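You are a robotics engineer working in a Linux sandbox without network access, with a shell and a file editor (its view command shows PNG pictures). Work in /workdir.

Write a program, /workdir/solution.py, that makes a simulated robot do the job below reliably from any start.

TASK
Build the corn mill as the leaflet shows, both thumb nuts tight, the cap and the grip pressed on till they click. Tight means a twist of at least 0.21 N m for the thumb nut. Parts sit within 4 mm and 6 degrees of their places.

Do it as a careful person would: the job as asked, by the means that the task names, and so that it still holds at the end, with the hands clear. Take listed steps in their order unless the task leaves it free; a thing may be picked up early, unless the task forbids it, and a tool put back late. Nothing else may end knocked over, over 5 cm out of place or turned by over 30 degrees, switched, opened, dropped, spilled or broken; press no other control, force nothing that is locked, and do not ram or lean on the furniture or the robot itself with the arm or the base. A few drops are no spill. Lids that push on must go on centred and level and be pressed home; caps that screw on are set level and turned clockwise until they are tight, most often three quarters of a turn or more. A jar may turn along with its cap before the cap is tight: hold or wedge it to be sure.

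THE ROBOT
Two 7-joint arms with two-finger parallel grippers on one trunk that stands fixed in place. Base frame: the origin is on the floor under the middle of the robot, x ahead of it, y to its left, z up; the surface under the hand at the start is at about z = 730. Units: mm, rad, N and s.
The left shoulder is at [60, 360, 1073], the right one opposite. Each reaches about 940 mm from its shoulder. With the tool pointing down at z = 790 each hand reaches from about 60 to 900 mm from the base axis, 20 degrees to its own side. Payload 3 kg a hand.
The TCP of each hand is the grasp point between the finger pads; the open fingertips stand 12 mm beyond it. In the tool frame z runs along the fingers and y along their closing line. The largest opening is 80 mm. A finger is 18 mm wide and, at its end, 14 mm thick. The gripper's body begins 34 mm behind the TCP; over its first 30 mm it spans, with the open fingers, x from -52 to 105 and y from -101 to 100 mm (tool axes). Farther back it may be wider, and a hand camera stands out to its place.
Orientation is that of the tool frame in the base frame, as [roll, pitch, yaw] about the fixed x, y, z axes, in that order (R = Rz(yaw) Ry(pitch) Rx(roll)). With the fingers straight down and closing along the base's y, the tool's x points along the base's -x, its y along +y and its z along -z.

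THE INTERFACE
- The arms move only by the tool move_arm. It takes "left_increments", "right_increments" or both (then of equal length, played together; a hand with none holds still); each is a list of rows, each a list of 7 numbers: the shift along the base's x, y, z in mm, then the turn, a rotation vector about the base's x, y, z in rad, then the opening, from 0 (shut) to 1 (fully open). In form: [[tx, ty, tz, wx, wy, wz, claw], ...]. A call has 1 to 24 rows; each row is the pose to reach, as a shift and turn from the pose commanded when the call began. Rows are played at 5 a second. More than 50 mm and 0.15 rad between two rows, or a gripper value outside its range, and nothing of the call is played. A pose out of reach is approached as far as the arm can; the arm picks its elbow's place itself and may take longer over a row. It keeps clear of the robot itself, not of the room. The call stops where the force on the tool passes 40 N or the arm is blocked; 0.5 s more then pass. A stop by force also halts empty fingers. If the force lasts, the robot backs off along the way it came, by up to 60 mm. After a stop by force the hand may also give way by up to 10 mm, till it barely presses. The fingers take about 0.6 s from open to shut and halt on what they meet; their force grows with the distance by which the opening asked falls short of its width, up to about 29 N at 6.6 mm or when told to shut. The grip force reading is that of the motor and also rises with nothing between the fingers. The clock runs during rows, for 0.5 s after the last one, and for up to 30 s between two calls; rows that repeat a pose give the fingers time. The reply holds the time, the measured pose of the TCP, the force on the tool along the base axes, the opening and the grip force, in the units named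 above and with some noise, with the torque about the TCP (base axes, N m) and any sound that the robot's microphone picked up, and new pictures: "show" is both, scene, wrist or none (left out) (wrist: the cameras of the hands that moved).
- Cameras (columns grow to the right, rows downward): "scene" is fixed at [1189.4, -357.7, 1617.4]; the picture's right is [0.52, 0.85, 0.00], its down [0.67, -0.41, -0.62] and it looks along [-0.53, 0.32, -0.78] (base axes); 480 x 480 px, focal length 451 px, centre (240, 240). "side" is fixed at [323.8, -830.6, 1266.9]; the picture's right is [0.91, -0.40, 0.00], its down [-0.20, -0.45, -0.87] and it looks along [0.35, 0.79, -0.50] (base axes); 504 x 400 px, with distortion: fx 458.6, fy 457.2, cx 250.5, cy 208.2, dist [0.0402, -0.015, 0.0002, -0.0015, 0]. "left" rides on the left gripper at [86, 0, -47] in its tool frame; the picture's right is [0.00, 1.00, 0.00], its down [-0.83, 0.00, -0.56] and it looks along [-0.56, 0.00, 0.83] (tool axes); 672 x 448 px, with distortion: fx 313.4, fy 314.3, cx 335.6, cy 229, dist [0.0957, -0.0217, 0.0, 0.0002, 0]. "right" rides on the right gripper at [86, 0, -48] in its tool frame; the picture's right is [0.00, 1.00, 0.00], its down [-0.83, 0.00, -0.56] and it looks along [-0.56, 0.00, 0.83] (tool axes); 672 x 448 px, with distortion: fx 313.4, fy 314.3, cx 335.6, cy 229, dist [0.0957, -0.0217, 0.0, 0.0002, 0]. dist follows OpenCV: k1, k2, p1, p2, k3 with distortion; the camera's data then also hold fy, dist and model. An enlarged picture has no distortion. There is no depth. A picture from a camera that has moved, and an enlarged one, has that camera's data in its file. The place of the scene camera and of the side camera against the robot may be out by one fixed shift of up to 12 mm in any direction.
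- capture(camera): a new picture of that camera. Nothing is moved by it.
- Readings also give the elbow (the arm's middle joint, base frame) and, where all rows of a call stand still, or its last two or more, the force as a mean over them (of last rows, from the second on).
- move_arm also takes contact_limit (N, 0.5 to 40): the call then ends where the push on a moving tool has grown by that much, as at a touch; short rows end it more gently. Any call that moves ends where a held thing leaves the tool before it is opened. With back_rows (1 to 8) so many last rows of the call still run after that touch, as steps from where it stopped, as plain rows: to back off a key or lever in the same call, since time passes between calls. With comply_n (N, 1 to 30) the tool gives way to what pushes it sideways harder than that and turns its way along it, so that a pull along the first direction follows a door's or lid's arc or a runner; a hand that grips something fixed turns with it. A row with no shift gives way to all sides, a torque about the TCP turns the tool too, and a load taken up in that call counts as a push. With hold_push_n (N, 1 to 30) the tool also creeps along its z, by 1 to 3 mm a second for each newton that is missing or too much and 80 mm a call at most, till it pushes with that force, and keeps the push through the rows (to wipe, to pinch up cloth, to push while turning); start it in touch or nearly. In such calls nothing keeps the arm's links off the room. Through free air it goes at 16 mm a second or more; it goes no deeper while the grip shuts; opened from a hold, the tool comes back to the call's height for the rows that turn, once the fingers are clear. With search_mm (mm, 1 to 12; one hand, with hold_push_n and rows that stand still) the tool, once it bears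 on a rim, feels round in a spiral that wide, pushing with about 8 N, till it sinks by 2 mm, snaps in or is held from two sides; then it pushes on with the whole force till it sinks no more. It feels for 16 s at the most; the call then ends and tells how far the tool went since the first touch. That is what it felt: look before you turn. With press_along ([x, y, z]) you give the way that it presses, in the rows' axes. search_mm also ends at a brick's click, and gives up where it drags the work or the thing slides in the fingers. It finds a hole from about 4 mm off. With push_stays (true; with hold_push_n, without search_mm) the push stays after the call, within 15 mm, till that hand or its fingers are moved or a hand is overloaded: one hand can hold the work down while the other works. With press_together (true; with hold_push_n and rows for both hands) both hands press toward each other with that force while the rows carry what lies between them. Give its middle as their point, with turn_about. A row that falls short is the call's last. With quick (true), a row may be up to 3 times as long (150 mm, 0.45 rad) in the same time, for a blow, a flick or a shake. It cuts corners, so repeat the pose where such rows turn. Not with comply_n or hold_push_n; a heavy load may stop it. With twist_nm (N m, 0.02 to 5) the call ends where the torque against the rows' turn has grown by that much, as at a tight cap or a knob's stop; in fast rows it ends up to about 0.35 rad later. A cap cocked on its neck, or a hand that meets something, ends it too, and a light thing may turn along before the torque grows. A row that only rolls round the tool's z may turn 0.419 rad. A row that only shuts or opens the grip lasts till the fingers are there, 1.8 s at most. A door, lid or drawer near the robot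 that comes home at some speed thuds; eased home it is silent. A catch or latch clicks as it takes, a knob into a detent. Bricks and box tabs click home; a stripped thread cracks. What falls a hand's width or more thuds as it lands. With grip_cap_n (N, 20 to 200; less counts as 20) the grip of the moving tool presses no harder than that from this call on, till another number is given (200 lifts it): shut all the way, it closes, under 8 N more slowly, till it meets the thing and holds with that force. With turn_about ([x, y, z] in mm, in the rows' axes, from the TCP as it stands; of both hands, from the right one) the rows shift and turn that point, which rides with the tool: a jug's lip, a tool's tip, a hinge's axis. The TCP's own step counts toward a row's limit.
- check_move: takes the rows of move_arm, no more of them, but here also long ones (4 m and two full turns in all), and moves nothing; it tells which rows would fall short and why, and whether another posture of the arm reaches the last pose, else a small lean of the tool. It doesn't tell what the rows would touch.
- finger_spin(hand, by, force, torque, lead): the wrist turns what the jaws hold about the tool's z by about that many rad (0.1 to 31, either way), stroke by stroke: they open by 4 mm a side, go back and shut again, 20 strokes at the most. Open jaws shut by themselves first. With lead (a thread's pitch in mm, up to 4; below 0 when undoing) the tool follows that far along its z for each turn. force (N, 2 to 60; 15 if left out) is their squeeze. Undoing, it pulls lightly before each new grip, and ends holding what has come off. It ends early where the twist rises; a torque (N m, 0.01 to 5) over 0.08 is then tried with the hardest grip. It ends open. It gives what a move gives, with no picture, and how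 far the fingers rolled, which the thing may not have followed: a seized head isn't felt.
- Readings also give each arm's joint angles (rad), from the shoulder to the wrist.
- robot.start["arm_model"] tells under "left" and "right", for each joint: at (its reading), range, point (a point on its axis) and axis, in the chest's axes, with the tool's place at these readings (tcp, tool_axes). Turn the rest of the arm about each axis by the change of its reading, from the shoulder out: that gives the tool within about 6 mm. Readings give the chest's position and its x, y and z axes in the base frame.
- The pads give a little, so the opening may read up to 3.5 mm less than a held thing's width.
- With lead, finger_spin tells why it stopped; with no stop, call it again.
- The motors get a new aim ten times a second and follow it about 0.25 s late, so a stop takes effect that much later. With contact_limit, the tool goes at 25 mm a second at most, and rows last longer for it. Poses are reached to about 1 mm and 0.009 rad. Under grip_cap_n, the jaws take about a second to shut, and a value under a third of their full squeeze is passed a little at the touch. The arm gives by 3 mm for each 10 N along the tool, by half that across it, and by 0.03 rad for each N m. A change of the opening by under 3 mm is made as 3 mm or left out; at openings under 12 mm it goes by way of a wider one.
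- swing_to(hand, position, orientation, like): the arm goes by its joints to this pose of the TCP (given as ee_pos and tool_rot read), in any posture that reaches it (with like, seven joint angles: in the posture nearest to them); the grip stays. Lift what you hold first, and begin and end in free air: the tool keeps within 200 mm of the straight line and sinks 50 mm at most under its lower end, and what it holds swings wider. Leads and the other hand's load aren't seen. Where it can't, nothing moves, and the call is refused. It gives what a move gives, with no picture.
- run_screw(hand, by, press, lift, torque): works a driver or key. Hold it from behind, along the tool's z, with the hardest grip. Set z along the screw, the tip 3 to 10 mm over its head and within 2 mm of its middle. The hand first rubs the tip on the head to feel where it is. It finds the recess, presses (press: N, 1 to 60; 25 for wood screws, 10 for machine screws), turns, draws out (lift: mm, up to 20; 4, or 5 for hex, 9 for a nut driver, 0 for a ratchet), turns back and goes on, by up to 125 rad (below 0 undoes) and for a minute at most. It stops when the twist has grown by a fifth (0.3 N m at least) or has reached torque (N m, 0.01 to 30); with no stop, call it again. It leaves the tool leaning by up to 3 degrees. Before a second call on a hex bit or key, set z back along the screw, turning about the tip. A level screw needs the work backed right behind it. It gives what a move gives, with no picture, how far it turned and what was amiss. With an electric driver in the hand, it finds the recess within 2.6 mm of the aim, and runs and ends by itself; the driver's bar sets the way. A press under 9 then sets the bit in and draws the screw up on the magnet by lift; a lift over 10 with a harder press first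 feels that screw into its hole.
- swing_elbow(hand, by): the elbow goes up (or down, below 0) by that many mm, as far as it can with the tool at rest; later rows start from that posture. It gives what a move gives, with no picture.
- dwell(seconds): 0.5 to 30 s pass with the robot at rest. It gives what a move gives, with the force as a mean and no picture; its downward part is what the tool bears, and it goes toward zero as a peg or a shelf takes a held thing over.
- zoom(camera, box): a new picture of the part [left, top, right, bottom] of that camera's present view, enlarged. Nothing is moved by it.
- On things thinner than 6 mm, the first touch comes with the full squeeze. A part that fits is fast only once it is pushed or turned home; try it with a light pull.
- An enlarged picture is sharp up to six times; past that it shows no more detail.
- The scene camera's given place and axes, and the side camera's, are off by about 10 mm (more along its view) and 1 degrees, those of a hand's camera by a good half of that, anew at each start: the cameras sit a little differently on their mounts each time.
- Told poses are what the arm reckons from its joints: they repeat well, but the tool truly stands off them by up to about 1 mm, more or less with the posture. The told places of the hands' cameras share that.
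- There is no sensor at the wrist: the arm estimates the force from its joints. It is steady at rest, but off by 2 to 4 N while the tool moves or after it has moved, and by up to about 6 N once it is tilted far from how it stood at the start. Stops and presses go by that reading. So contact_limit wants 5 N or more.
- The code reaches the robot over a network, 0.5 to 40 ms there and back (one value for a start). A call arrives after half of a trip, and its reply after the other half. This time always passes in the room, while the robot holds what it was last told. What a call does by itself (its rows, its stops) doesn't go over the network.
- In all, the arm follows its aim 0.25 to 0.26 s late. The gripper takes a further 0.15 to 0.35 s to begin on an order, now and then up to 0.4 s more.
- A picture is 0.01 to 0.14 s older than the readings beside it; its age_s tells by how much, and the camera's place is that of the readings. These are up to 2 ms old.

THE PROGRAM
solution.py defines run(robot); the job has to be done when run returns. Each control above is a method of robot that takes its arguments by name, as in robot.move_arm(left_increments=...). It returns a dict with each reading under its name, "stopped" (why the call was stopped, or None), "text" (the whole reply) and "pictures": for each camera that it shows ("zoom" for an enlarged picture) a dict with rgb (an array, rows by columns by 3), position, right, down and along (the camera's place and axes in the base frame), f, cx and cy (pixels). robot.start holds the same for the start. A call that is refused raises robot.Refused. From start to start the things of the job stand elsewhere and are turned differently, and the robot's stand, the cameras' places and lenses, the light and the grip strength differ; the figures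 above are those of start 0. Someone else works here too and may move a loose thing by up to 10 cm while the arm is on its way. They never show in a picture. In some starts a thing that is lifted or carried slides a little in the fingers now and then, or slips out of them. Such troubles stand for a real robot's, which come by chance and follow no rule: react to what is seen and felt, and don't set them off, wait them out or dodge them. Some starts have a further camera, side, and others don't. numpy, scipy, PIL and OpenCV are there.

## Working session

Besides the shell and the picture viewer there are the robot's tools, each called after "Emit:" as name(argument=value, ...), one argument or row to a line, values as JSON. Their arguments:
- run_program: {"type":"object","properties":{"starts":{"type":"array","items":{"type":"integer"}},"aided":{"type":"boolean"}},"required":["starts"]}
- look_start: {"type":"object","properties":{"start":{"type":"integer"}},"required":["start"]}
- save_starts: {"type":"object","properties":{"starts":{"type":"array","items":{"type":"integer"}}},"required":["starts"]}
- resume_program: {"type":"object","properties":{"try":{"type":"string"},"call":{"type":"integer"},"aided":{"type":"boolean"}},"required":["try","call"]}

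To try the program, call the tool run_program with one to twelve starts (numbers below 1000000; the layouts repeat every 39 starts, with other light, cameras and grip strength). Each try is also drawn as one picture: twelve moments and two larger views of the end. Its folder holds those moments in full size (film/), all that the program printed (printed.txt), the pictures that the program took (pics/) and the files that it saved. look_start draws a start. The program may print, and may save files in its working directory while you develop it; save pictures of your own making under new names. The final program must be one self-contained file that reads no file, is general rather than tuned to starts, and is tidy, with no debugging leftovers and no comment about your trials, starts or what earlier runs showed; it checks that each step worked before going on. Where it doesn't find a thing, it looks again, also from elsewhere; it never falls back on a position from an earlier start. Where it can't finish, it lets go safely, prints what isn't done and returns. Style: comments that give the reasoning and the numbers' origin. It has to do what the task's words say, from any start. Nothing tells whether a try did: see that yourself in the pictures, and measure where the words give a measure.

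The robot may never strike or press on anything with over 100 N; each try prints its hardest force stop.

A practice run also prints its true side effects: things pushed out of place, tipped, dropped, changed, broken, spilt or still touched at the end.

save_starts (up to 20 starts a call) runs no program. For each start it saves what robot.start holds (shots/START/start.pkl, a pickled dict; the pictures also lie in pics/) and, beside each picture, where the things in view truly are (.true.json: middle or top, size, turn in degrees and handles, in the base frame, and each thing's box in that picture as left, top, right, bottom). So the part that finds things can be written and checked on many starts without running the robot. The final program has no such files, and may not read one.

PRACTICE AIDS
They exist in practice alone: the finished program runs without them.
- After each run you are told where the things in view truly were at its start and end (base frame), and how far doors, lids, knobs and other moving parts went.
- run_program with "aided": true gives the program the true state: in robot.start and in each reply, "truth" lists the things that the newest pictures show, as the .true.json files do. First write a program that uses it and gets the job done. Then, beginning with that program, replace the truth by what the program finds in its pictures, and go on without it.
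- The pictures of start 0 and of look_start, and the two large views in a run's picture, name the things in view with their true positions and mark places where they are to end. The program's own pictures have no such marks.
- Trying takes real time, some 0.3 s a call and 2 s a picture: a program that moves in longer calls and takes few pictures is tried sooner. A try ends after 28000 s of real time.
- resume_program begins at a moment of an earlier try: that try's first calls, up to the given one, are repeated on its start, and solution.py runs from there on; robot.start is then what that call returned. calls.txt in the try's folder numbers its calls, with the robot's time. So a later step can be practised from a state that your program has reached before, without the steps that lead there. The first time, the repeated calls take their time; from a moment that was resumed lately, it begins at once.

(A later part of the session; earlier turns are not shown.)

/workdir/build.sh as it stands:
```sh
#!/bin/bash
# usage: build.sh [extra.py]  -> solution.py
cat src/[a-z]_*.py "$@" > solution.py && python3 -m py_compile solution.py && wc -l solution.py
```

```bash
cd /workdir && ./build.sh z_debug.py
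```

```text
2047 solution.py
```

Emit:
run_program(
  starts=[2,4,8,12,14,26],
)

```text
start 2: the program ran to its end; ended at 305 s after 183 calls; force stops 0; side effects: none; picture: runs/026_start2/film.png
truly, at the start (base frame, mm): mill base middle [600.0, 25.0, 823.0], turned -90.0 degrees; masa pan middle [550.0, 270.0, 759.0], turned -90.0 degrees; bed stone middle [720.0, 245.0, 763.0], turned -90.0 degrees; runner stone middle [713.0, 407.0, 763.0], turned 93.0 degrees; corn hopper middle [541.0, -216.0, 767.0], turned -77.0 degrees; feed shaft middle [590.0, 410.0, 812.0], turned -90.0 degrees; mill bridge middle [735.0, 25.0, 755.0], turned -90.0 degrees; red nylon bush middle [417.0, 311.0, 739.0], turned -14.0 degrees; mill crank middle [632.0, -384.0, 762.0], turned 162.0 degrees; thumb nut middle [680.0, -158.0, 750.0], turned 22.0 degrees; thumb nut middle [709.0, -251.0, 750.0], turned -7.0 degrees; black shaft cap middle [735.0, -175.0, 751.0], turned -90.0 degrees; wooden grip middle [511.0, -15.0, 763.0], turned -169.0 degrees; cream prep board middle [620.0, 25.0, 749.0], turned -90.0 degrees
truly, at the end (base frame, mm): mill base middle [598.0, 25.0, 823.0], turned -89.0 degrees; masa pan middle [598.0, 25.0, 778.0], turned -160.0 degrees; bed stone middle [597.0, 25.0, 803.0], turned -124.0 degrees; runner stone middle [597.0, 24.0, 825.0], turned 14.0 degrees; corn hopper middle [598.0, 24.0, 851.0], turned -33.0 degrees; feed shaft middle [598.0, 26.0, 864.0], turned -137.0 degrees; mill bridge middle [597.0, 26.0, 887.0], turned -89.0 degrees; red nylon bush middle [417.0, 311.0, 739.0], turned -14.0 degrees; mill crank middle [632.0, -384.0, 762.0], turned 162.0 degrees; thumb nut middle [680.0, -158.0, 750.0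], turned 22.0 degrees; thumb nut middle [596.0, 133.0, 907.0], turned -56.0 degrees; black shaft cap middle [735.0, -175.0, 751.0], turned -90.0 degrees; wooden grip middle [511.0, -15.0, 763.0], turned -169.0 degrees; dial middle [540.0, -660.0, 948.0], turned to 0.0 degrees (shut 0.0, open 355.0); kitchen timer middle [540.0, -660.0, 917.0], turned -100.0 degrees
truly, parts that move: dial turns from 0 (shut) to 355 (open) degrees: 0 at the start, 0 to 0 on the way, 0 at the end
.1, -3.6] M [0.1, 0.18, -0.1] gap 28.4 
[167 498s]   fit 38 look_in_hand nut at [565.4 162.1 918. ] tilt 0.3 d=[ 0.08 -0.04 -0.2 ] r=[-0.4  0.4 -0. ] q 0.96 
[167 498s] look_in_hand hold [-0.02 -0.09 16.2 ] [-0.01 -0.   -1.  ] 1.4s
[168 499s]   fit 39 look_at_mill base at [601.1  24.7 741.7] tilt 0.0 d=[ 1.43 -0.02  0.55] r=[-0. -0. -0.] q 0.73 
[169 500s]   fit 40 look_at_mill post at [601.3 133.1 741.6] tilt 0.0 d=[ 0.47  0.49 -0.09] r=[ 0.  0. -0.] q 0.83 
[173 508s]     move_arm r {'contact_limit': 7.0} p [600.8 133.  915.9] F [-1.3, 0.5, 0.3] M [0.01, -0.14, -0.07] gap 27.9 stopped in row 1 (right hand): TOUCH
[173 508s] lower foot h 158.0 off [-0.39  0.04] 7.4s
[176 512s]   fit 41 measure_in_mill nut at [600.7 132.6 899.3] tilt 0.4 d=[-0.35 -0.53  1.67] r=[-0.3  0.1  0. ] q 0.87 
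[176 512s] measure_in_mill nut1 h 157.7 (home 150) 1.2s
[178 514s]     move_arm r {'contact_limit': 7.0} p [601.  132.8 915.1] F [-0.7, 0.5, 0.1] M [0.14, 0.0, -0.16] gap 49.9 
[181 527s]     swing_elbow r {'hand': 'right', 'by': 150} p [ 462.  -318.  1069.1] F [-0.2, -1.8, 0.0] M [0.29, 0.06, -0.26] gap 36.7 right hand out of reach, approached as far as the arm can: row 1
[183 529s]     swing_to r {'hand': 'right'} p [ 450.7 -360.4 1080.1] F [-0.1, 0.7, 0.2] M [0.1, 0.07, -0.13] gap 36.7 
Not done: nut1, nut2, bush, crank, cap, grip
Traceback (most recent call last):
  File "solution.py", line 2043, in run
    try: main(robot)
         ~~~~^^^^^^^
  File "solution.py", line 2047, in main
    def main(robot): _run(robot)
                     ~~~~^^^^^^^
  File "solution.py", line 1942, in run
    builder.build()
    ~~~~~~~~~~~~~^^
  File "solution.py", line 1926, in build
    self.attempt(step, name)
    ~~~~~~~~~~~~^^^^^^^^^^^^
  File "solution.py", line 1917, in attempt
    return step(*name)
  File "solution.py", line 1866, in build_in
    self.tighten(arm, name)
    ~~~~~~~~~~~~^^^^^^^^^^^
  File "solution.py", line 1805, in tighten
    self.run_down(arm, name)
    ~~~~~~~~~~~~~^^^^^^^^^^^
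  File "solution.py", line 1797, in run_down
    arm.roll(turn, wide, sink)
    ~~~~~~~~^^^^^^^^^^^^^^^^^^
  File "solution.py", line 763, in roll
    rows = [(0 * UP, 0 * UP, opening)] + [(-sink * UP, angle * k / count * UP, opening) for k in range(sink == 0, count + 1)]
                                                                                                 ~~~~~^^^^^^^^^^^^^^^^^^^^^^
TypeError: 'numpy.bool' object cannot be interpreted as an integer
[183 529s] end 04:24:45

start 4: the program ran to its end; ended at 354 s after 212 calls; force stops 0; side effects: none; picture: runs/026_start4/film.png
truly, at the start (base frame, mm): mill base middle [650.0, -25.0, 823.0], turned -90.0 degrees; masa pan middle [600.0, 220.0, 759.0], turned -90.0 degrees; bed stone middle [770.0, 195.0, 763.0], turned -90.0 degrees; runner stone middle [832.0, 383.0, 763.0], turned 174.0 degrees; corn hopper middle [616.0, -290.0, 767.0], turned 14.0 degrees; feed shaft middle [640.0, 360.0, 812.0], turned -90.0 degrees; mill bridge middle [785.0, -25.0, 755.0], turned -90.0 degrees; red nylon bush middle [551.0, 387.0, 751.0], turned 21.0 degrees; mill crank middle [747.0, -407.0, 762.0], turned 177.0 degrees; thumb nut middle [749.0, -182.0, 750.0], turned 120.0 degrees; thumb nut middle [671.0, -481.0, 745.0], turned 175.0 degrees; black shaft cap middle [817.0, -217.0, 751.0], turned 159.0 degrees; wooden grip middle [621.0, -430.0, 763.0], turned 80.0 degrees; cream prep board middle [670.0, -25.0, 749.0], turned -90.0 degrees; mill leaflet middle [956.0, 21.0, 863.0], turned -91.0 degrees
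truly, at the end (base frame, mm): mill base middle [650.0, -25.0, 823.0], turned -90.0 degrees; masa pan middle [650.0, -25.0, 778.0], turned -124.0 degrees; bed stone middle [650.0, -25.0, 803.0], turned -15.0 degrees; runner stone middle [650.0, -26.0, 825.0], turned -159.0 degrees; corn hopper middle [587.0, -353.0, 767.0], turned 18.0 degrees; feed shaft middle [640.0, 360.0, 812.0], turned -90.0 degrees; mill bridge middle [456.0, -28.0, 735.0], turned -90.0 degrees; red nylon bush middle [551.0, 387.0, 751.0], turned 21.0 degrees; mill crank middle [747.0, -407.0, 762.0], turned 177.0 degrees; thumb nut middle [749.0, -182.0, 750.0], turned 120.0 degrees; thumb nut middle [671.0, -481.0, 745.0], turned 175.0 degrees; black shaft cap middle [817.0, -217.0, 751.0], turned 159.0 degrees; wooden grip middle [621.0, -430.0, 763.0], turned 80.0 degrees; kitchen timer middle [590.0, -710.0, 917.0], turned -100.0 degrees
521s]     move_arm r {} p [ 600.2 -330.5 1049.8] F [1.7, -2.5, 1.6] M [0.23, 0.26, 0.04] gap 24.2 hardest press of base, trunk or arm so far: 64 N | stops so far: 4
[203 525s]     move_arm r {} p [ 599.9  -59.3 1080.4] F [2.7, -0.9, -1.0] M [0.15, 0.22, 0.05] gap 24.2 hardest press of base, trunk or arm so far: 64 N | stops so far: 4
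[205 528s]     move_arm r {} p [ 559.9  -90.5 1049.6] F [-1.2, -2.7, 0.1] M [0.28, -0.11, 0.1] gap 24.2 hardest press of base, trunk or arm so far: 64 N | stops so far: 4
[206 542s]   fit 29 follow_mill base at [649.5 -25.4 742.5] tilt 0.0 d=[-0.88  0.47  0.73] r=[0. 0. 0.] q 0.62 
[206 542s] follow_mill q 0.62 [649.52 -25.36 742.51] 13.3s
[206 549s] find nut2 q0.43 [ 671. -481.  744.] t44 3.8s
[206 549s] plan hopper hopper right cost 0.17 pick [ 564. -257.  799.] yaw 57 lean 0 place [603.  16. 883.] yaw 49 lean 0 0.2s
[206 549s] ==== pick hopper right cost 0.17 pick [ 564. -257.  799.] yaw 57 lean 0 place [603.  16. 883.] yaw 49 lean 0
[207 567s]     move_arm r {} p [ 564.1 -257.   863.5] F [1.4, -1.5, 0.5] M [0.2, 0.14, 0.1] gap 24.2 hardest press of base, trunk or arm so far: 64 N | stops so far: 4
[208 568s]   fit 30 look_at_loose hopper at [ 615.9 -290.   741.7] tilt 0.0 d=[-0.31  0.19 -0.57] r=[-0.1 -0.   0. ] q 0.79 
[208 568s]   fit 31 lie hopper at [ 616.  -290.   741.7] tilt 0.0 d=[-0.32  0.22 -0.27] r=[-0.  0.  0.] q 0.79 
[208 568s]   fit 32 lie hopper at [ 609.7 -291.   747.8] tilt 12.8 d=[ 1.11 -7.44 -2.94] r=[  0.9 -11.6  -1.3] q 0.28 
[208 568s]   fit 33 lie hopper at [ 598.2 -278.3  766.9] tilt 53.2 d=[-0.08  0.12 -0.37] r=[-0.3  0.3  0.5] q 0.08 
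[209 575s]     move_arm r {'contact_limit': 10} p [ 564.  -256.3  798.4] F [-0.1, -3.6, 0.7] M [0.26, -0.11, 0.12] gap 24.2 hardest press of base, trunk or arm so far: 64 N | stops so far: 4
[210 576s]     move_arm r {} p [ 564.  -256.3  798.4] F [0.0, -3.7, 0.7] M [0.26, -0.1, 0.12] gap 0.0 hardest press of base, trunk or arm so far: 64 N | stops so far: 4
Trouble: the fingers closed to 0.0 mm on the hopper
Trouble: given up after 5 tries
[211 577s]     move_arm r {} p [ 564.1 -256.3  798.4] F [-0.1, -3.7, 0.7] M [0.27, -0.11, 0.12] gap 21.8 hardest press of base, trunk or arm so far: 64 N | stops so far: 4
[212 580s]     move_arm r {} p [ 449.2 -360.2 1079.5] F [-1.0, -1.1, 0.2] M [0.29, 0.01, 0.12] gap 21.8 hardest press of base, trunk or arm so far: 64 N | stops so far: 4
Not done: hopper, shaft, bridge, nut1, nut2, bush, crank, cap, grip
[212 580s] end 04:26:08

start 8: the program ran to its end; ended at 305 s after 193 calls; force stops 1, the hardest at 40 N; side effects: none; picture: runs/026_start8/film.png
truly, at the start (base frame, mm): mill base middle [600.0, -25.0, 823.0], turned -90.0 degrees; masa pan middle [550.0, 220.0, 759.0], turned -90.0 degrees; bed stone middle [720.0, 195.0, 763.0], turned -90.0 degrees; runner stone middle [741.0, 364.0, 763.0], turned -2.0 degrees; corn hopper middle [437.0, -160.0, 764.0], turned -164.0 degrees; feed shaft middle [590.0, 360.0, 812.0], turned -90.0 degrees; mill bridge middle [735.0, -25.0, 755.0], turned -90.0 degrees; red nylon bush middle [415.0, 304.0, 739.0], turned -19.0 degrees; mill crank middle [650.0, -291.0, 762.0], turned 128.0 degrees; thumb nut middle [633.0, -187.0, 750.0], turned -134.0 degrees; thumb nut middle [651.0, -457.0, 750.0], turned 136.0 degrees; black shaft cap middle [735.0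, -225.0, 751.0], turned -90.0 degrees; wooden grip middle [742.0, -357.0, 763.0], turned 101.0 degrees; cream prep board middle [620.0, -25.0, 749.0], turned -90.0 degrees
truly, at the end (base frame, mm): mill base middle [599.0, -25.0, 823.0], turned -89.0 degrees; masa pan middle [599.0, -25.0, 778.0], turned -139.0 degrees; bed stone middle [599.0, -25.0, 803.0], turned -118.0 degrees; runner stone middle [600.0, -25.0, 825.0], turned -58.0 degrees; corn hopper middle [600.0, -25.0, 851.0], turned -133.0 degrees; feed shaft middle [598.0, -25.0, 864.0], turned -117.0 degrees; mill bridge middle [599.0, -25.0, 887.0], turned -89.0 degrees; red nylon bush middle [415.0, 304.0, 739.0], turned -19.0 degrees; mill crank middle [650.0, -291.0, 762.0], turned 128.0 degrees; thumb nut middle [633.0, -187.0, 750.0], turned -134.0 degrees; thumb nut middle [597.0, 83.0, 907.0], turned 91.0 degrees; black shaft cap middle [735.0, -225.0, 751.0], turned -90.0 degrees; wooden grip middle [742.0, -357.0, 763.0], turned 101.0 degrees
lt 0.0 d=[-0.48 -0.11  0.42] r=[-0.  -0.   0.4] q 0.79 
[182 521s]   fit 45 look_at_mill post at [599.9  83.8 742. ] tilt 0.0 d=[ 0.19  0.55 -0.04] r=[0. 0. 0.] q 0.80 
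[185 528s]     move_arm r {'contact_limit': 7.0} p [599.6  82.8 916.5] F [0.1, -0.3, 0.6] M [-0.12, 0.11, 0.16] gap 27.6 stopped in row 1 (right hand): TOUCH
[185 528s] lower foot h 157.9 off [0.04 0.06] 7.0s
[188 532s]   fit 46 measure_in_mill nut at [599.6  83.5 899.3] tilt 0.5 d=[-0.35 -0.26  1.33] r=[-0.5 -0.1  0. ] q 0.90 
[188 533s] measure_in_mill nut1 h 157.3 (home 150) 1.1s
[190 535s]     move_arm r {'contact_limit': 7.0} p [599.5  83.9 915.4] F [-0.9, -0.8, 1.0] M [-0.05, -0.04, 0.21] gap 49.6 
[192 548s]     move_arm r {} p [596.8  82.5 927.7] F [-0.5, 1.4, 2.7] M [-0.04, -0.03, 0.07] gap 26.7 stops so far: 1, the hardest at 40 N | stopped in row 3 (right hand): the force on the tool passed its limit at 40 N (the readings are from after the stop); the commanded pose is now the measured one
Trouble: stopped in row 3 (right hand): the force on the tool passed its limit at 40 N (the readings are from after the stop); the commanded pose is now the measured one
[193 550s]     move_arm r {} p [ 450.  -361.1 1077.4] F [-0.3, 0.6, -0.4] M [-0.12, 0.06, 0.0] gap 36.6 stops so far: 1, the hardest at 40 N
Not done: nut1, nut2, bush, crank, cap, grip
Traceback (most recent call last):
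  File "solution.py", line 2043, in run
    try: main(robot)
         ~~~~^^^^^^^
  File "solution.py", line 2047, in main
    def main(robot): _run(robot)
                     ~~~~^^^^^^^
  File "solution.py", line 1942, in run
    builder.build()
    ~~~~~~~~~~~~~^^
  File "solution.py", line 1926, in build
    self.attempt(step, name)
    ~~~~~~~~~~~~^^^^^^^^^^^^
  File "solution.py", line 1917, in attempt
    return step(*name)
  File "solution.py", line 1866, in build_in
    self.tighten(arm, name)
    ~~~~~~~~~~~~^^^^^^^^^^^
  File "solution.py", line 1805, in tighten
    self.run_down(arm, name)
    ~~~~~~~~~~~~~^^^^^^^^^^^
  File "solution.py", line 1797, in run_down
    arm.roll(turn, wide, sink)
    ~~~~~~~~^^^^^^^^^^^^^^^^^^
  File "solution.py", line 763, in roll
    rows = [(0 * UP, 0 * UP, opening)] + [(-sink * UP, angle * k / count * UP, opening) for k in range(sink == 0, count + 1)]
                                                                                                 ~~~~~^^^^^^^^^^^^^^^^^^^^^^
TypeError: 'numpy.bool' object cannot be interpreted as an integer
[193 550s] end 04:25:08

start 12: the program ran to its end; ended at 441 s after 265 calls; force stops 1, the hardest at 40 N; side effects: none; picture: runs/026_start12/film.png
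truly, at the start (base frame, mm): mill base middle [600.0, 125.0, 823.0], turned -90.0 degrees; masa pan middle [550.0, 370.0, 759.0], turned -90.0 degrees; bed stone middle [720.0, 345.0, 763.0], turned -90.0 degrees; runner stone middle [774.0, 470.0, 763.0], turned 87.0 degrees; corn hopper middle [535.0, -100.0, 767.0], turned -90.0 degrees; feed shaft middle [590.0, 510.0, 812.0], turned -90.0 degrees; mill bridge middle [735.0, 125.0, 755.0], turned -90.0 degrees; red nylon bush middle [481.0, 496.0, 751.0], turned 5.0 degrees; mill crank middle [638.0, -233.0, 762.0], turned 85.0 degrees; thumb nut middle [703.0, -38.0, 750.0], turned 14.0 degrees; thumb nut middle [470.0, 9.0, 750.0], turned 174.0 degrees; black shaft cap middle [731.0, -94.0, 751.0], turned 138.0 degrees; wooden grip middle [517.0, -350.0, 742.0], turned -179.0 degrees; cream prep board middle [620.0, 125.0, 749.0], turned -90.0 degrees; mill leaflet middle [906.0, -6.0, 863.0], turned -90.0 degrees; kitchen scale middle [800.0, -570.0, 909.0], turned -86.0 degrees
truly, at the end (base frame, mm): mill base middle [598.0, 125.0, 823.0], turned -89.0 degrees; masa pan middle [598.0, 125.0, 778.0], turned -112.0 degrees; bed stone middle [598.0, 125.0, 803.0], turned -153.0 degrees; runner stone middle [599.0, 125.0, 825.0], turned 149.0 degrees; corn hopper middle [599.0, 125.0, 851.0], turned -45.0 degrees; feed shaft middle [599.0, 125.0, 864.0], turned -145.0 degrees; mill bridge middle [598.0, 126.0, 887.0], turned 91.0 degrees; red nylon bush middle [481.0, 496.0, 751.0], turned 5.0 degrees; mill crank middle [638.0, -233.0, 762.0], turned 85.0 degrees; thumb nut middle [597.0, 233.0, 907.0], turned -142.0 degrees; thumb nut middle [470.0, 9.0, 750.0], turned 174.0 degrees; black shaft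 cap middle [731.0, -94.0, 751.0], turned 138.0 degrees; wooden grip middle [517.0, -350.0, 742.0], turned -179.0 degrees; dial middle [540.0, -560.0, 948.0], turned to 0.0 degrees (shut 0.0, open 355.0); kitchen timer middle [540.0, -560.0, 917.0], turned -100.0 degrees; kitchen scale tare button middle [718.0, -631.0, 919.0], slid to -0.0 (shut 0.0, open 2.0)
truly, parts that move: dial turns from 0 (shut) to 355 (open) degrees: 0 at the start, 0 to 0 on the way, 0 at the end; kitchen scale tare button slides from 0 (shut) to 2 (open) mm: -0 at the start, -0 to -0 on the way, -0 at the end
2 (row 2: the arm would meet the other arm; short by 0.0 mm and 0.07 rad)
[260 708s]     move_arm r {'contact_limit': 7.0} p [599.2 232.4 915.7] F [-1.7, 1.1, -0.9] M [-0.15, -0.15, -0.12] gap 49.5 
[262 718s]     move_arm r {} p [596.4 232.4 921.8] F [-2.3, 1.4, -0.7] M [0.02, -0.17, -0.14] gap 30.8 the right forearm leant on something, up to 7 N | stops so far: 1, the hardest at 40 N | stopped in row 2 (right hand): the force on the tool passed its limit at 40 N (the readings are from after the stop); the commanded pose is now the measured one
Trouble: stopped in row 2 (right hand): the force on the tool passed its limit at 40 N (the readings are from after the stop); the commanded pose is now the measured one
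[263 721s]     move_arm r {} p [585.3 190.7 955. ] F [-2.6, 2.2, 0.5] M [-0.15, -0.12, -0.17] gap 36.3 the right forearm leant on something, up to 12 N | stops so far: 1, the hardest at 40 N
[264 722s]     swing_elbow r {'hand': 'right', 'by': 150} p [585.6 190.3 954.9] F [-3.1, 0.3, 0.7] M [0.04, -0.28, -0.04] gap 36.3 right hand out of reach, approached as far as the arm can: row 1 | stops so far: 1, the hardest at 40 N
[265 724s]     move_arm r {} p [ 450.  -360.2 1080.4] F [-1.6, 2.4, -0.7] M [-0.23, -0.12, -0.04] gap 36.3 stops so far: 1, the hardest at 40 N
Not done: nut1, nut2, bush, crank, cap, grip
Traceback (most recent call last):
  File "solution.py", line 2043, in run
    try: main(robot)
         ~~~~^^^^^^^
  File "solution.py", line 2047, in main
    def main(robot): _run(robot)
                     ~~~~^^^^^^^
  File "solution.py", line 1942, in run
    builder.build()
    ~~~~~~~~~~~~~^^
  File "solution.py", line 1926, in build
    self.attempt(step, name)
    ~~~~~~~~~~~~^^^^^^^^^^^^
  File "solution.py", line 1917, in attempt
    return step(*name)
  File "solution.py", line 1866, in build_in
    self.tighten(arm, name)
    ~~~~~~~~~~~~^^^^^^^^^^^
  File "solution.py", line 1805, in tighten
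    self.run_down(arm, name)
    ~~~~~~~~~~~~~^^^^^^^^^^^
  File "solution.py", line 1797, in run_down
    arm.roll(turn, wide, sink)
    ~~~~~~~~^^^^^^^^^^^^^^^^^^
  File "solution.py", line 763, in roll
    rows = [(0 * UP, 0 * UP, opening)] + [(-sink * UP, angle * k / count * UP, opening) for k in range(sink == 0, count + 1)]
                                                                                                 ~~~~~^^^^^^^^^^^^^^^^^^^^^^
TypeError: 'numpy.bool' object cannot be interpreted as an integer
[265 724s] end 04:28:29

start 14: the program ran to its end; ended at 550 s after 290 calls; force stops 0; side effects: none; picture: runs/026_start14/film.png
truly, at the start (base frame, mm): mill base middle [700.0, 25.0, 823.0], turned -90.0 degrees; masa pan middle [650.0, 270.0, 759.0], turned -90.0 degrees; bed stone middle [820.0, 245.0, 763.0], turned -90.0 degrees; runner stone middle [802.0, 433.0, 763.0], turned -91.0 degrees; corn hopper middle [643.0, -363.0, 767.0], turned -97.0 degrees; feed shaft middle [690.0, 410.0, 812.0], turned -90.0 degrees; mill bridge middle [835.0, 25.0, 755.0], turned -90.0 degrees; red nylon bush middle [508.0, 391.0, 739.0], turned 65.0 degrees; mill crank middle [844.0, -357.0, 762.0], turned 60.0 degrees; thumb nut middle [774.0, -153.0, 750.0], turned 58.0 degrees; thumb nut middle [563.0, -190.0, 750.0], turned -103.0 degrees; black shaft cap middle [719.0, -172.0, 751.0], turned 58.0 degrees; wooden grip middle [707.0, -257.0, 763.0], turned -143.0 degrees; cream prep board middle [720.0, 25.0, 749.0], turned -90.0 degrees
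truly, at the end (base frame, mm): mill base middle [700.0, 25.0, 823.0], turned -90.0 degrees; masa pan middle [700.0, 26.0, 778.0], turned -110.0 degrees; bed stone middle [700.0, 24.0, 803.0], turned -129.0 degrees; runner stone middle [700.0, 25.0, 825.0], turned -108.0 degrees; corn hopper middle [700.0, 25.0, 851.0], turned -42.0 degrees; feed shaft middle [700.0, 24.0, 864.0], turned -116.0 degrees; mill bridge middle [835.0, 25.0, 755.0], turned -90.0 degrees; red nylon bush middle [508.0, 391.0, 739.0], turned 65.0 degrees; mill crank middle [844.0, -357.0, 762.0], turned 60.0 degrees; thumb nut middle [505.0, -74.0, 738.0], turned 122.0 degrees; thumb nut middle [563.0, -190.0, 750.0], turned -103.0 degrees; black shaft cap middle [719.0, -172.0, 751.0], turned 58.0 degrees; wooden grip middle [707.0, -257.0, 763.0], turned -143.0 degrees; dial middle [640.0, -660.0, 948.0], turned to 0.0 degrees (shut 0.0, open 355.0); kitchen timer middle [640.0, -660.0, 917.0], turned -100.0 degrees
truly, parts that move: dial turns from 0 (shut) to 355 (open) degrees: 0 at the start, 0 to 0 on the way, 0 at the end
 10.7s
[190 592s] plan bridge NONE 0.1s
[190 596s] plan_room bridge NONE 3.4s
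[193 609s]   fit 37 look_at_loose bridge at [834.8  25.6 748.8] tilt 0.5 d=[-0.26  0.13  0.18] r=[-0.1  0.5  0. ] q 0.92 
[193 609s] inspect bridge left t0 13.4s
[193 609s] plan bridge NONE 0.2s
[193 614s] plan_room bridge NONE 4.8s
Trouble: there is no way to take the bridge
[194 618s] ==== take_stock bridge
[221 667s]   fit 38 follow_mill base at [701.6  25.  741.4] tilt 0.0 d=[ 1.65  0.1  -0.36] r=[-0.   0.   0.2] q 0.68 
[221 668s] follow_mill q 0.68 [701.6   25.   741.39] 11.2s
[221 671s] plan bridge NONE 0.1s
[221 675s] plan_room bridge NONE 4.7s
[224 690s]   fit 39 look_at_loose bridge at [834.7  25.  748.9] tilt 0.6 d=[-0.09 -0.61  0.07] r=[-0.2  0.6  0. ] q 0.91 
[224 690s] inspect bridge left t0 14.7s
[224 690s] plan bridge NONE 0.2s
[224 694s] plan_room bridge NONE 3.9s
Trouble: there is no way to take the bridge
[226 702s]     swing_to l {'hand': 'left'} p [ 450.8  360.1 1080.5] F [1.5, 0.1, 0.0] M [0.03, -0.01, -0.09] gap 59.8 
[226 702s] ==== take_stock bridge
[253 751s]   fit 40 follow_mill base at [700.1  24.8 741.6] tilt 0.0 d=[ 1.54 -0.16  0.2 ] r=[-0.  -0.  -0.1] q 0.63 1.1s
[253 751s] follow_mill q 0.63 [700.14  24.84 741.59] 10.9s
[253 754s] plan bridge NONE 0.1s
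[253 758s] plan_room bridge NONE 3.7s
[255 769s]     swing_to r {'hand': 'right'} p [ 449.3 -360.1 1080.1] F [-2.2, -0.5, 1.2] M [0.07, -0.3, -0.09] gap 24.1 
[257 773s]   fit 41 look_at_loose bridge at [834.9  25.6 749. ] tilt 0.5 d=[0.15 0.58 0.11] r=[-0.1  0.5 -0. ] q 0.92 
[257 773s] inspect bridge left t0 14.8s
[257 773s] plan bridge NONE 0.1s
[257 776s] plan_room bridge NONE 3.5s
Trouble: there is no way to take the bridge
[258 780s] ==== take_stock bridge
[273 802s]     swing_to l {'hand': 'left'} p [ 449.6  359.7 1080.1] F [-0.2, 0.7, -0.4] M [-0.16, -0.12, -0.09] gap 59.8 
[286 830s]   fit 42 follow_mill base at [700.   24.7 741.8] tilt 0.0 d=[-0.17 -0.19  0.17] r=[ 0. -0. -0.] q 0.66 
[286 830s] follow_mill q 0.66 [699.98  24.65 741.76] 9.9s
[286 832s] plan bridge NONE 0.1s
[286 836s] plan_room bridge NONE 3.4s
[289 852s]   fit 43 look_at_loose bridge at [834.9  25.5 748.3] tilt 0.6 d=[-0.09 -0.06 -0.77] r=[-0.1  0.6  0. ] q 0.92 
[289 852s] inspect bridge left t0 16.2s
[289 852s] plan bridge NONE 0.2s
[289 857s] plan_room bridge NONE 4.8s
Trouble: there is no way to take the bridge
Trouble: given up after 5 tries
Not done: bridge, nut1, nut2, bush, crank, cap, grip
[290 862s] end 04:30:19

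start 26: the program ran to its end; ended at 299 s after 183 calls; force stops 0; side effects: none; picture: runs/026_start26/film.png
truly, at the start (base frame, mm): mill base middle [600.0, 25.0, 823.0], turned -90.0 degrees; masa pan middle [550.0, 270.0, 759.0], turned -90.0 degrees; bed stone middle [720.0, 245.0, 763.0], turned -90.0 degrees; runner stone middle [726.0, 424.0, 763.0], turned -60.0 degrees; corn hopper middle [471.0, -202.0, 767.0], turned -81.0 degrees; feed shaft middle [590.0, 410.0, 812.0], turned -90.0 degrees; mill bridge middle [735.0, 25.0, 755.0], turned -90.0 degrees; red nylon bush middle [406.0, 299.0, 739.0], turned 101.0 degrees; mill crank middle [536.0, -424.0, 760.0], turned 146.0 degrees; thumb nut middle [670.0, -188.0, 750.0], turned 147.0 degrees; thumb nut middle [654.0, -359.0, 750.0], turned 131.0 degrees; black shaft cap middle [722.0, -172.0, 751.0], turned -159.0 degrees; wooden grip middle [587.0, -200.0, 763.0], turned -55.0 degrees; cream prep board middle [620.0, 25.0, 749.0], turned -90.0 degrees; dial middle [540.0, -660.0, 948.0], turned to 0.0 degrees (shut 0.0, open 355.0); kitchen timer middle [540.0, -660.0, 917.0], turned -100.0 degrees
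truly, at the end (base frame, mm): mill base middle [599.0, 25.0, 823.0], turned -90.0 degrees; masa pan middle [600.0, 24.0, 778.0], turned -115.0 degrees; bed stone middle [599.0, 24.0, 803.0], turned -129.0 degrees; runner stone middle [599.0, 24.0, 825.0], turned -141.0 degrees; corn hopper middle [600.0, 23.0, 851.0], turned -51.0 degrees; feed shaft middle [598.0, 24.0, 864.0], turned -128.0 degrees; mill bridge middle [599.0, 24.0, 887.0], turned -90.0 degrees; red nylon bush middle [406.0, 299.0, 739.0], turned 101.0 degrees; mill crank middle [536.0, -424.0, 760.0], turned 146.0 degrees; thumb nut middle [599.0, 133.0, 907.0], turned 123.0 degrees; thumb nut middle [654.0, -359.0, 750.0], turned 131.0 degrees; black shaft cap middle [722.0, -172.0, 751.0], turned -159.0 degrees; wooden grip middle [587.0, -200.0, 763.0], turned -55.0 degrees; dial middle [540.0, -660.0, 948.0], turned to 0.0 degrees (shut 0.0, open 355.0); kitchen timer middle [540.0, -660.0, 917.0], turned -100.0 degrees
truly, parts that move: dial turns from 0 (shut) to 355 (open) degrees: 0 at the start, 0 to 0 on the way, 0 at the end
66 487s]   fit 45 lie nut at [ 670.9 -188.8  763.4] tilt 180.0 d=[-2.7   0.16  5.43] r=[ 0. -0. -0.] q 0.51 
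[167 490s]     move_arm r {'contact_limit': 10} p [ 670.6 -188.8  759.2] F [-0.4, 0.0, 0.7] M [0.03, -0.13, -0.02] gap 50.3 
[169 496s]     move_arm r {'contact_limit': 25} p [ 670.4 -188.6  795. ] F [0.2, 0.9, -0.1] M [0.03, -0.04, -0.28] gap 27.7 
[171 505s]   fit 46 look_in_hand nut at [572.  166.4 916.8] tilt 0.2 d=[ 0.35 -0.52 -1.17] r=[-0.3  0.2  0. ] q 0.97 
[171 505s] look_in_hand hold [ 0.07 -0.62 17.17] [-0.01  0.   -1.  ] 1.4s
[172 506s]   fit 47 look_at_mill base at [601.5  24.  741.7] tilt 0.0 d=[ 0.74 -0.94  0.26] r=[-0.  -0.   0.3] q 0.72 
[173 508s]   fit 48 look_at_mill post at [601.3 132.5 741.7] tilt 0.0 d=[0.29 0.58 0.06] r=[0. 0. 0.] q 0.79 
[176 514s]     move_arm r {'contact_limit': 7.0} p [600.7 133.3 916.6] F [-0.4, 1.3, 1.2] M [-0.06, -0.08, 0.14] gap 27.7 stopped in row 1 (right hand): TOUCH
[176 514s] lower foot h 157.8 off [-0.23  0.33] 6.1s
[179 518s]   fit 49 measure_in_mill nut at [600.4 131.9 900.6] tilt 1.0 d=[-0.77 -0.95  2.89] r=[-0.6  0.7  0. ] q 0.87 
[179 518s] measure_in_mill nut1 h 158.9 (home 150) 1.2s
[181 520s]     move_arm r {'contact_limit': 7.0} p [600.  132.3 917.1] F [-0.4, 1.8, 1.4] M [-0.09, -0.17, 0.03] gap 49.5 
Not done: nut1, nut2, bush, crank, cap, grip
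Traceback (most recent call last):
  File "solution.py", line 2043, in run
    try: main(robot)
         ~~~~^^^^^^^
  File "solution.py", line 2047, in main
    def main(robot): _run(robot)
                     ~~~~^^^^^^^
  File "solution.py", line 1942, in run
    builder.build()
    ~~~~~~~~~~~~~^^
  File "solution.py", line 1926, in build
    self.attempt(step, name)
    ~~~~~~~~~~~~^^^^^^^^^^^^
  File "solution.py", line 1917, in attempt
    return step(*name)
  File "solution.py", line 1866, in build_in
    self.tighten(arm, name)
    ~~~~~~~~~~~~^^^^^^^^^^^
  File "solution.py", line 1805, in tighten
    self.run_down(arm, name)
    ~~~~~~~~~~~~~^^^^^^^^^^^
  File "solution.py", line 1797, in run_down
    arm.roll(turn, wide, sink)
    ~~~~~~~~^^^^^^^^^^^^^^^^^^
  File "solution.py", line 763, in roll
    rows = [(0 * UP, 0 * UP, opening)] + [(-sink * UP, angle * k / count * UP, opening) for k in range(sink == 0, count + 1)]
                                                                                                 ~~~~~^^^^^^^^^^^^^^^^^^^^^^
TypeError: 'numpy.bool' object cannot be interpreted as an integer
[183 532s] end 04:24:50
```

```bash
cd /workdir && ls && wc -l src/*.py && ls runs | tail -12
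```

```text
__pycache__
ba.py
build.sh
cal.pkl
cal8.pkl
dev.py
ed.py
fm.py
geo.py
geo2.py
lg.sh
m1.png
mont.py
pics
prof
runs
shots
solution.py
src
src_v1
start0
t1.py
t10.py
t11.py
t12.py
t13.py
t2.py
t3.py
t4.py
t5.py
t6.py
t7.py
t8.py
t9.py
tfind.py
tmodel.py
tools_m.py
tplan.log
tplan.py
tplan2.log
x_elbow.py
x_hand.py
x_model.py
x_nut.py
x_top.py
xlib.py
z_debug.py
   95 src/a_head.py
  161 src/b_shapes.py
   61 src/c_parts.py
  153 src/d_view.py
  146 src/e_fit.py
  193 src/f_arm.py
  259 src/g_world.py
  223 src/h_plan.py
  655 src/i_build.py
 1946 total
021_start0
022_start0
023_start0
024_start0
025_start0
025_start1
026_start12
026_start14
026_start2
026_start26
026_start4
026_start8
```

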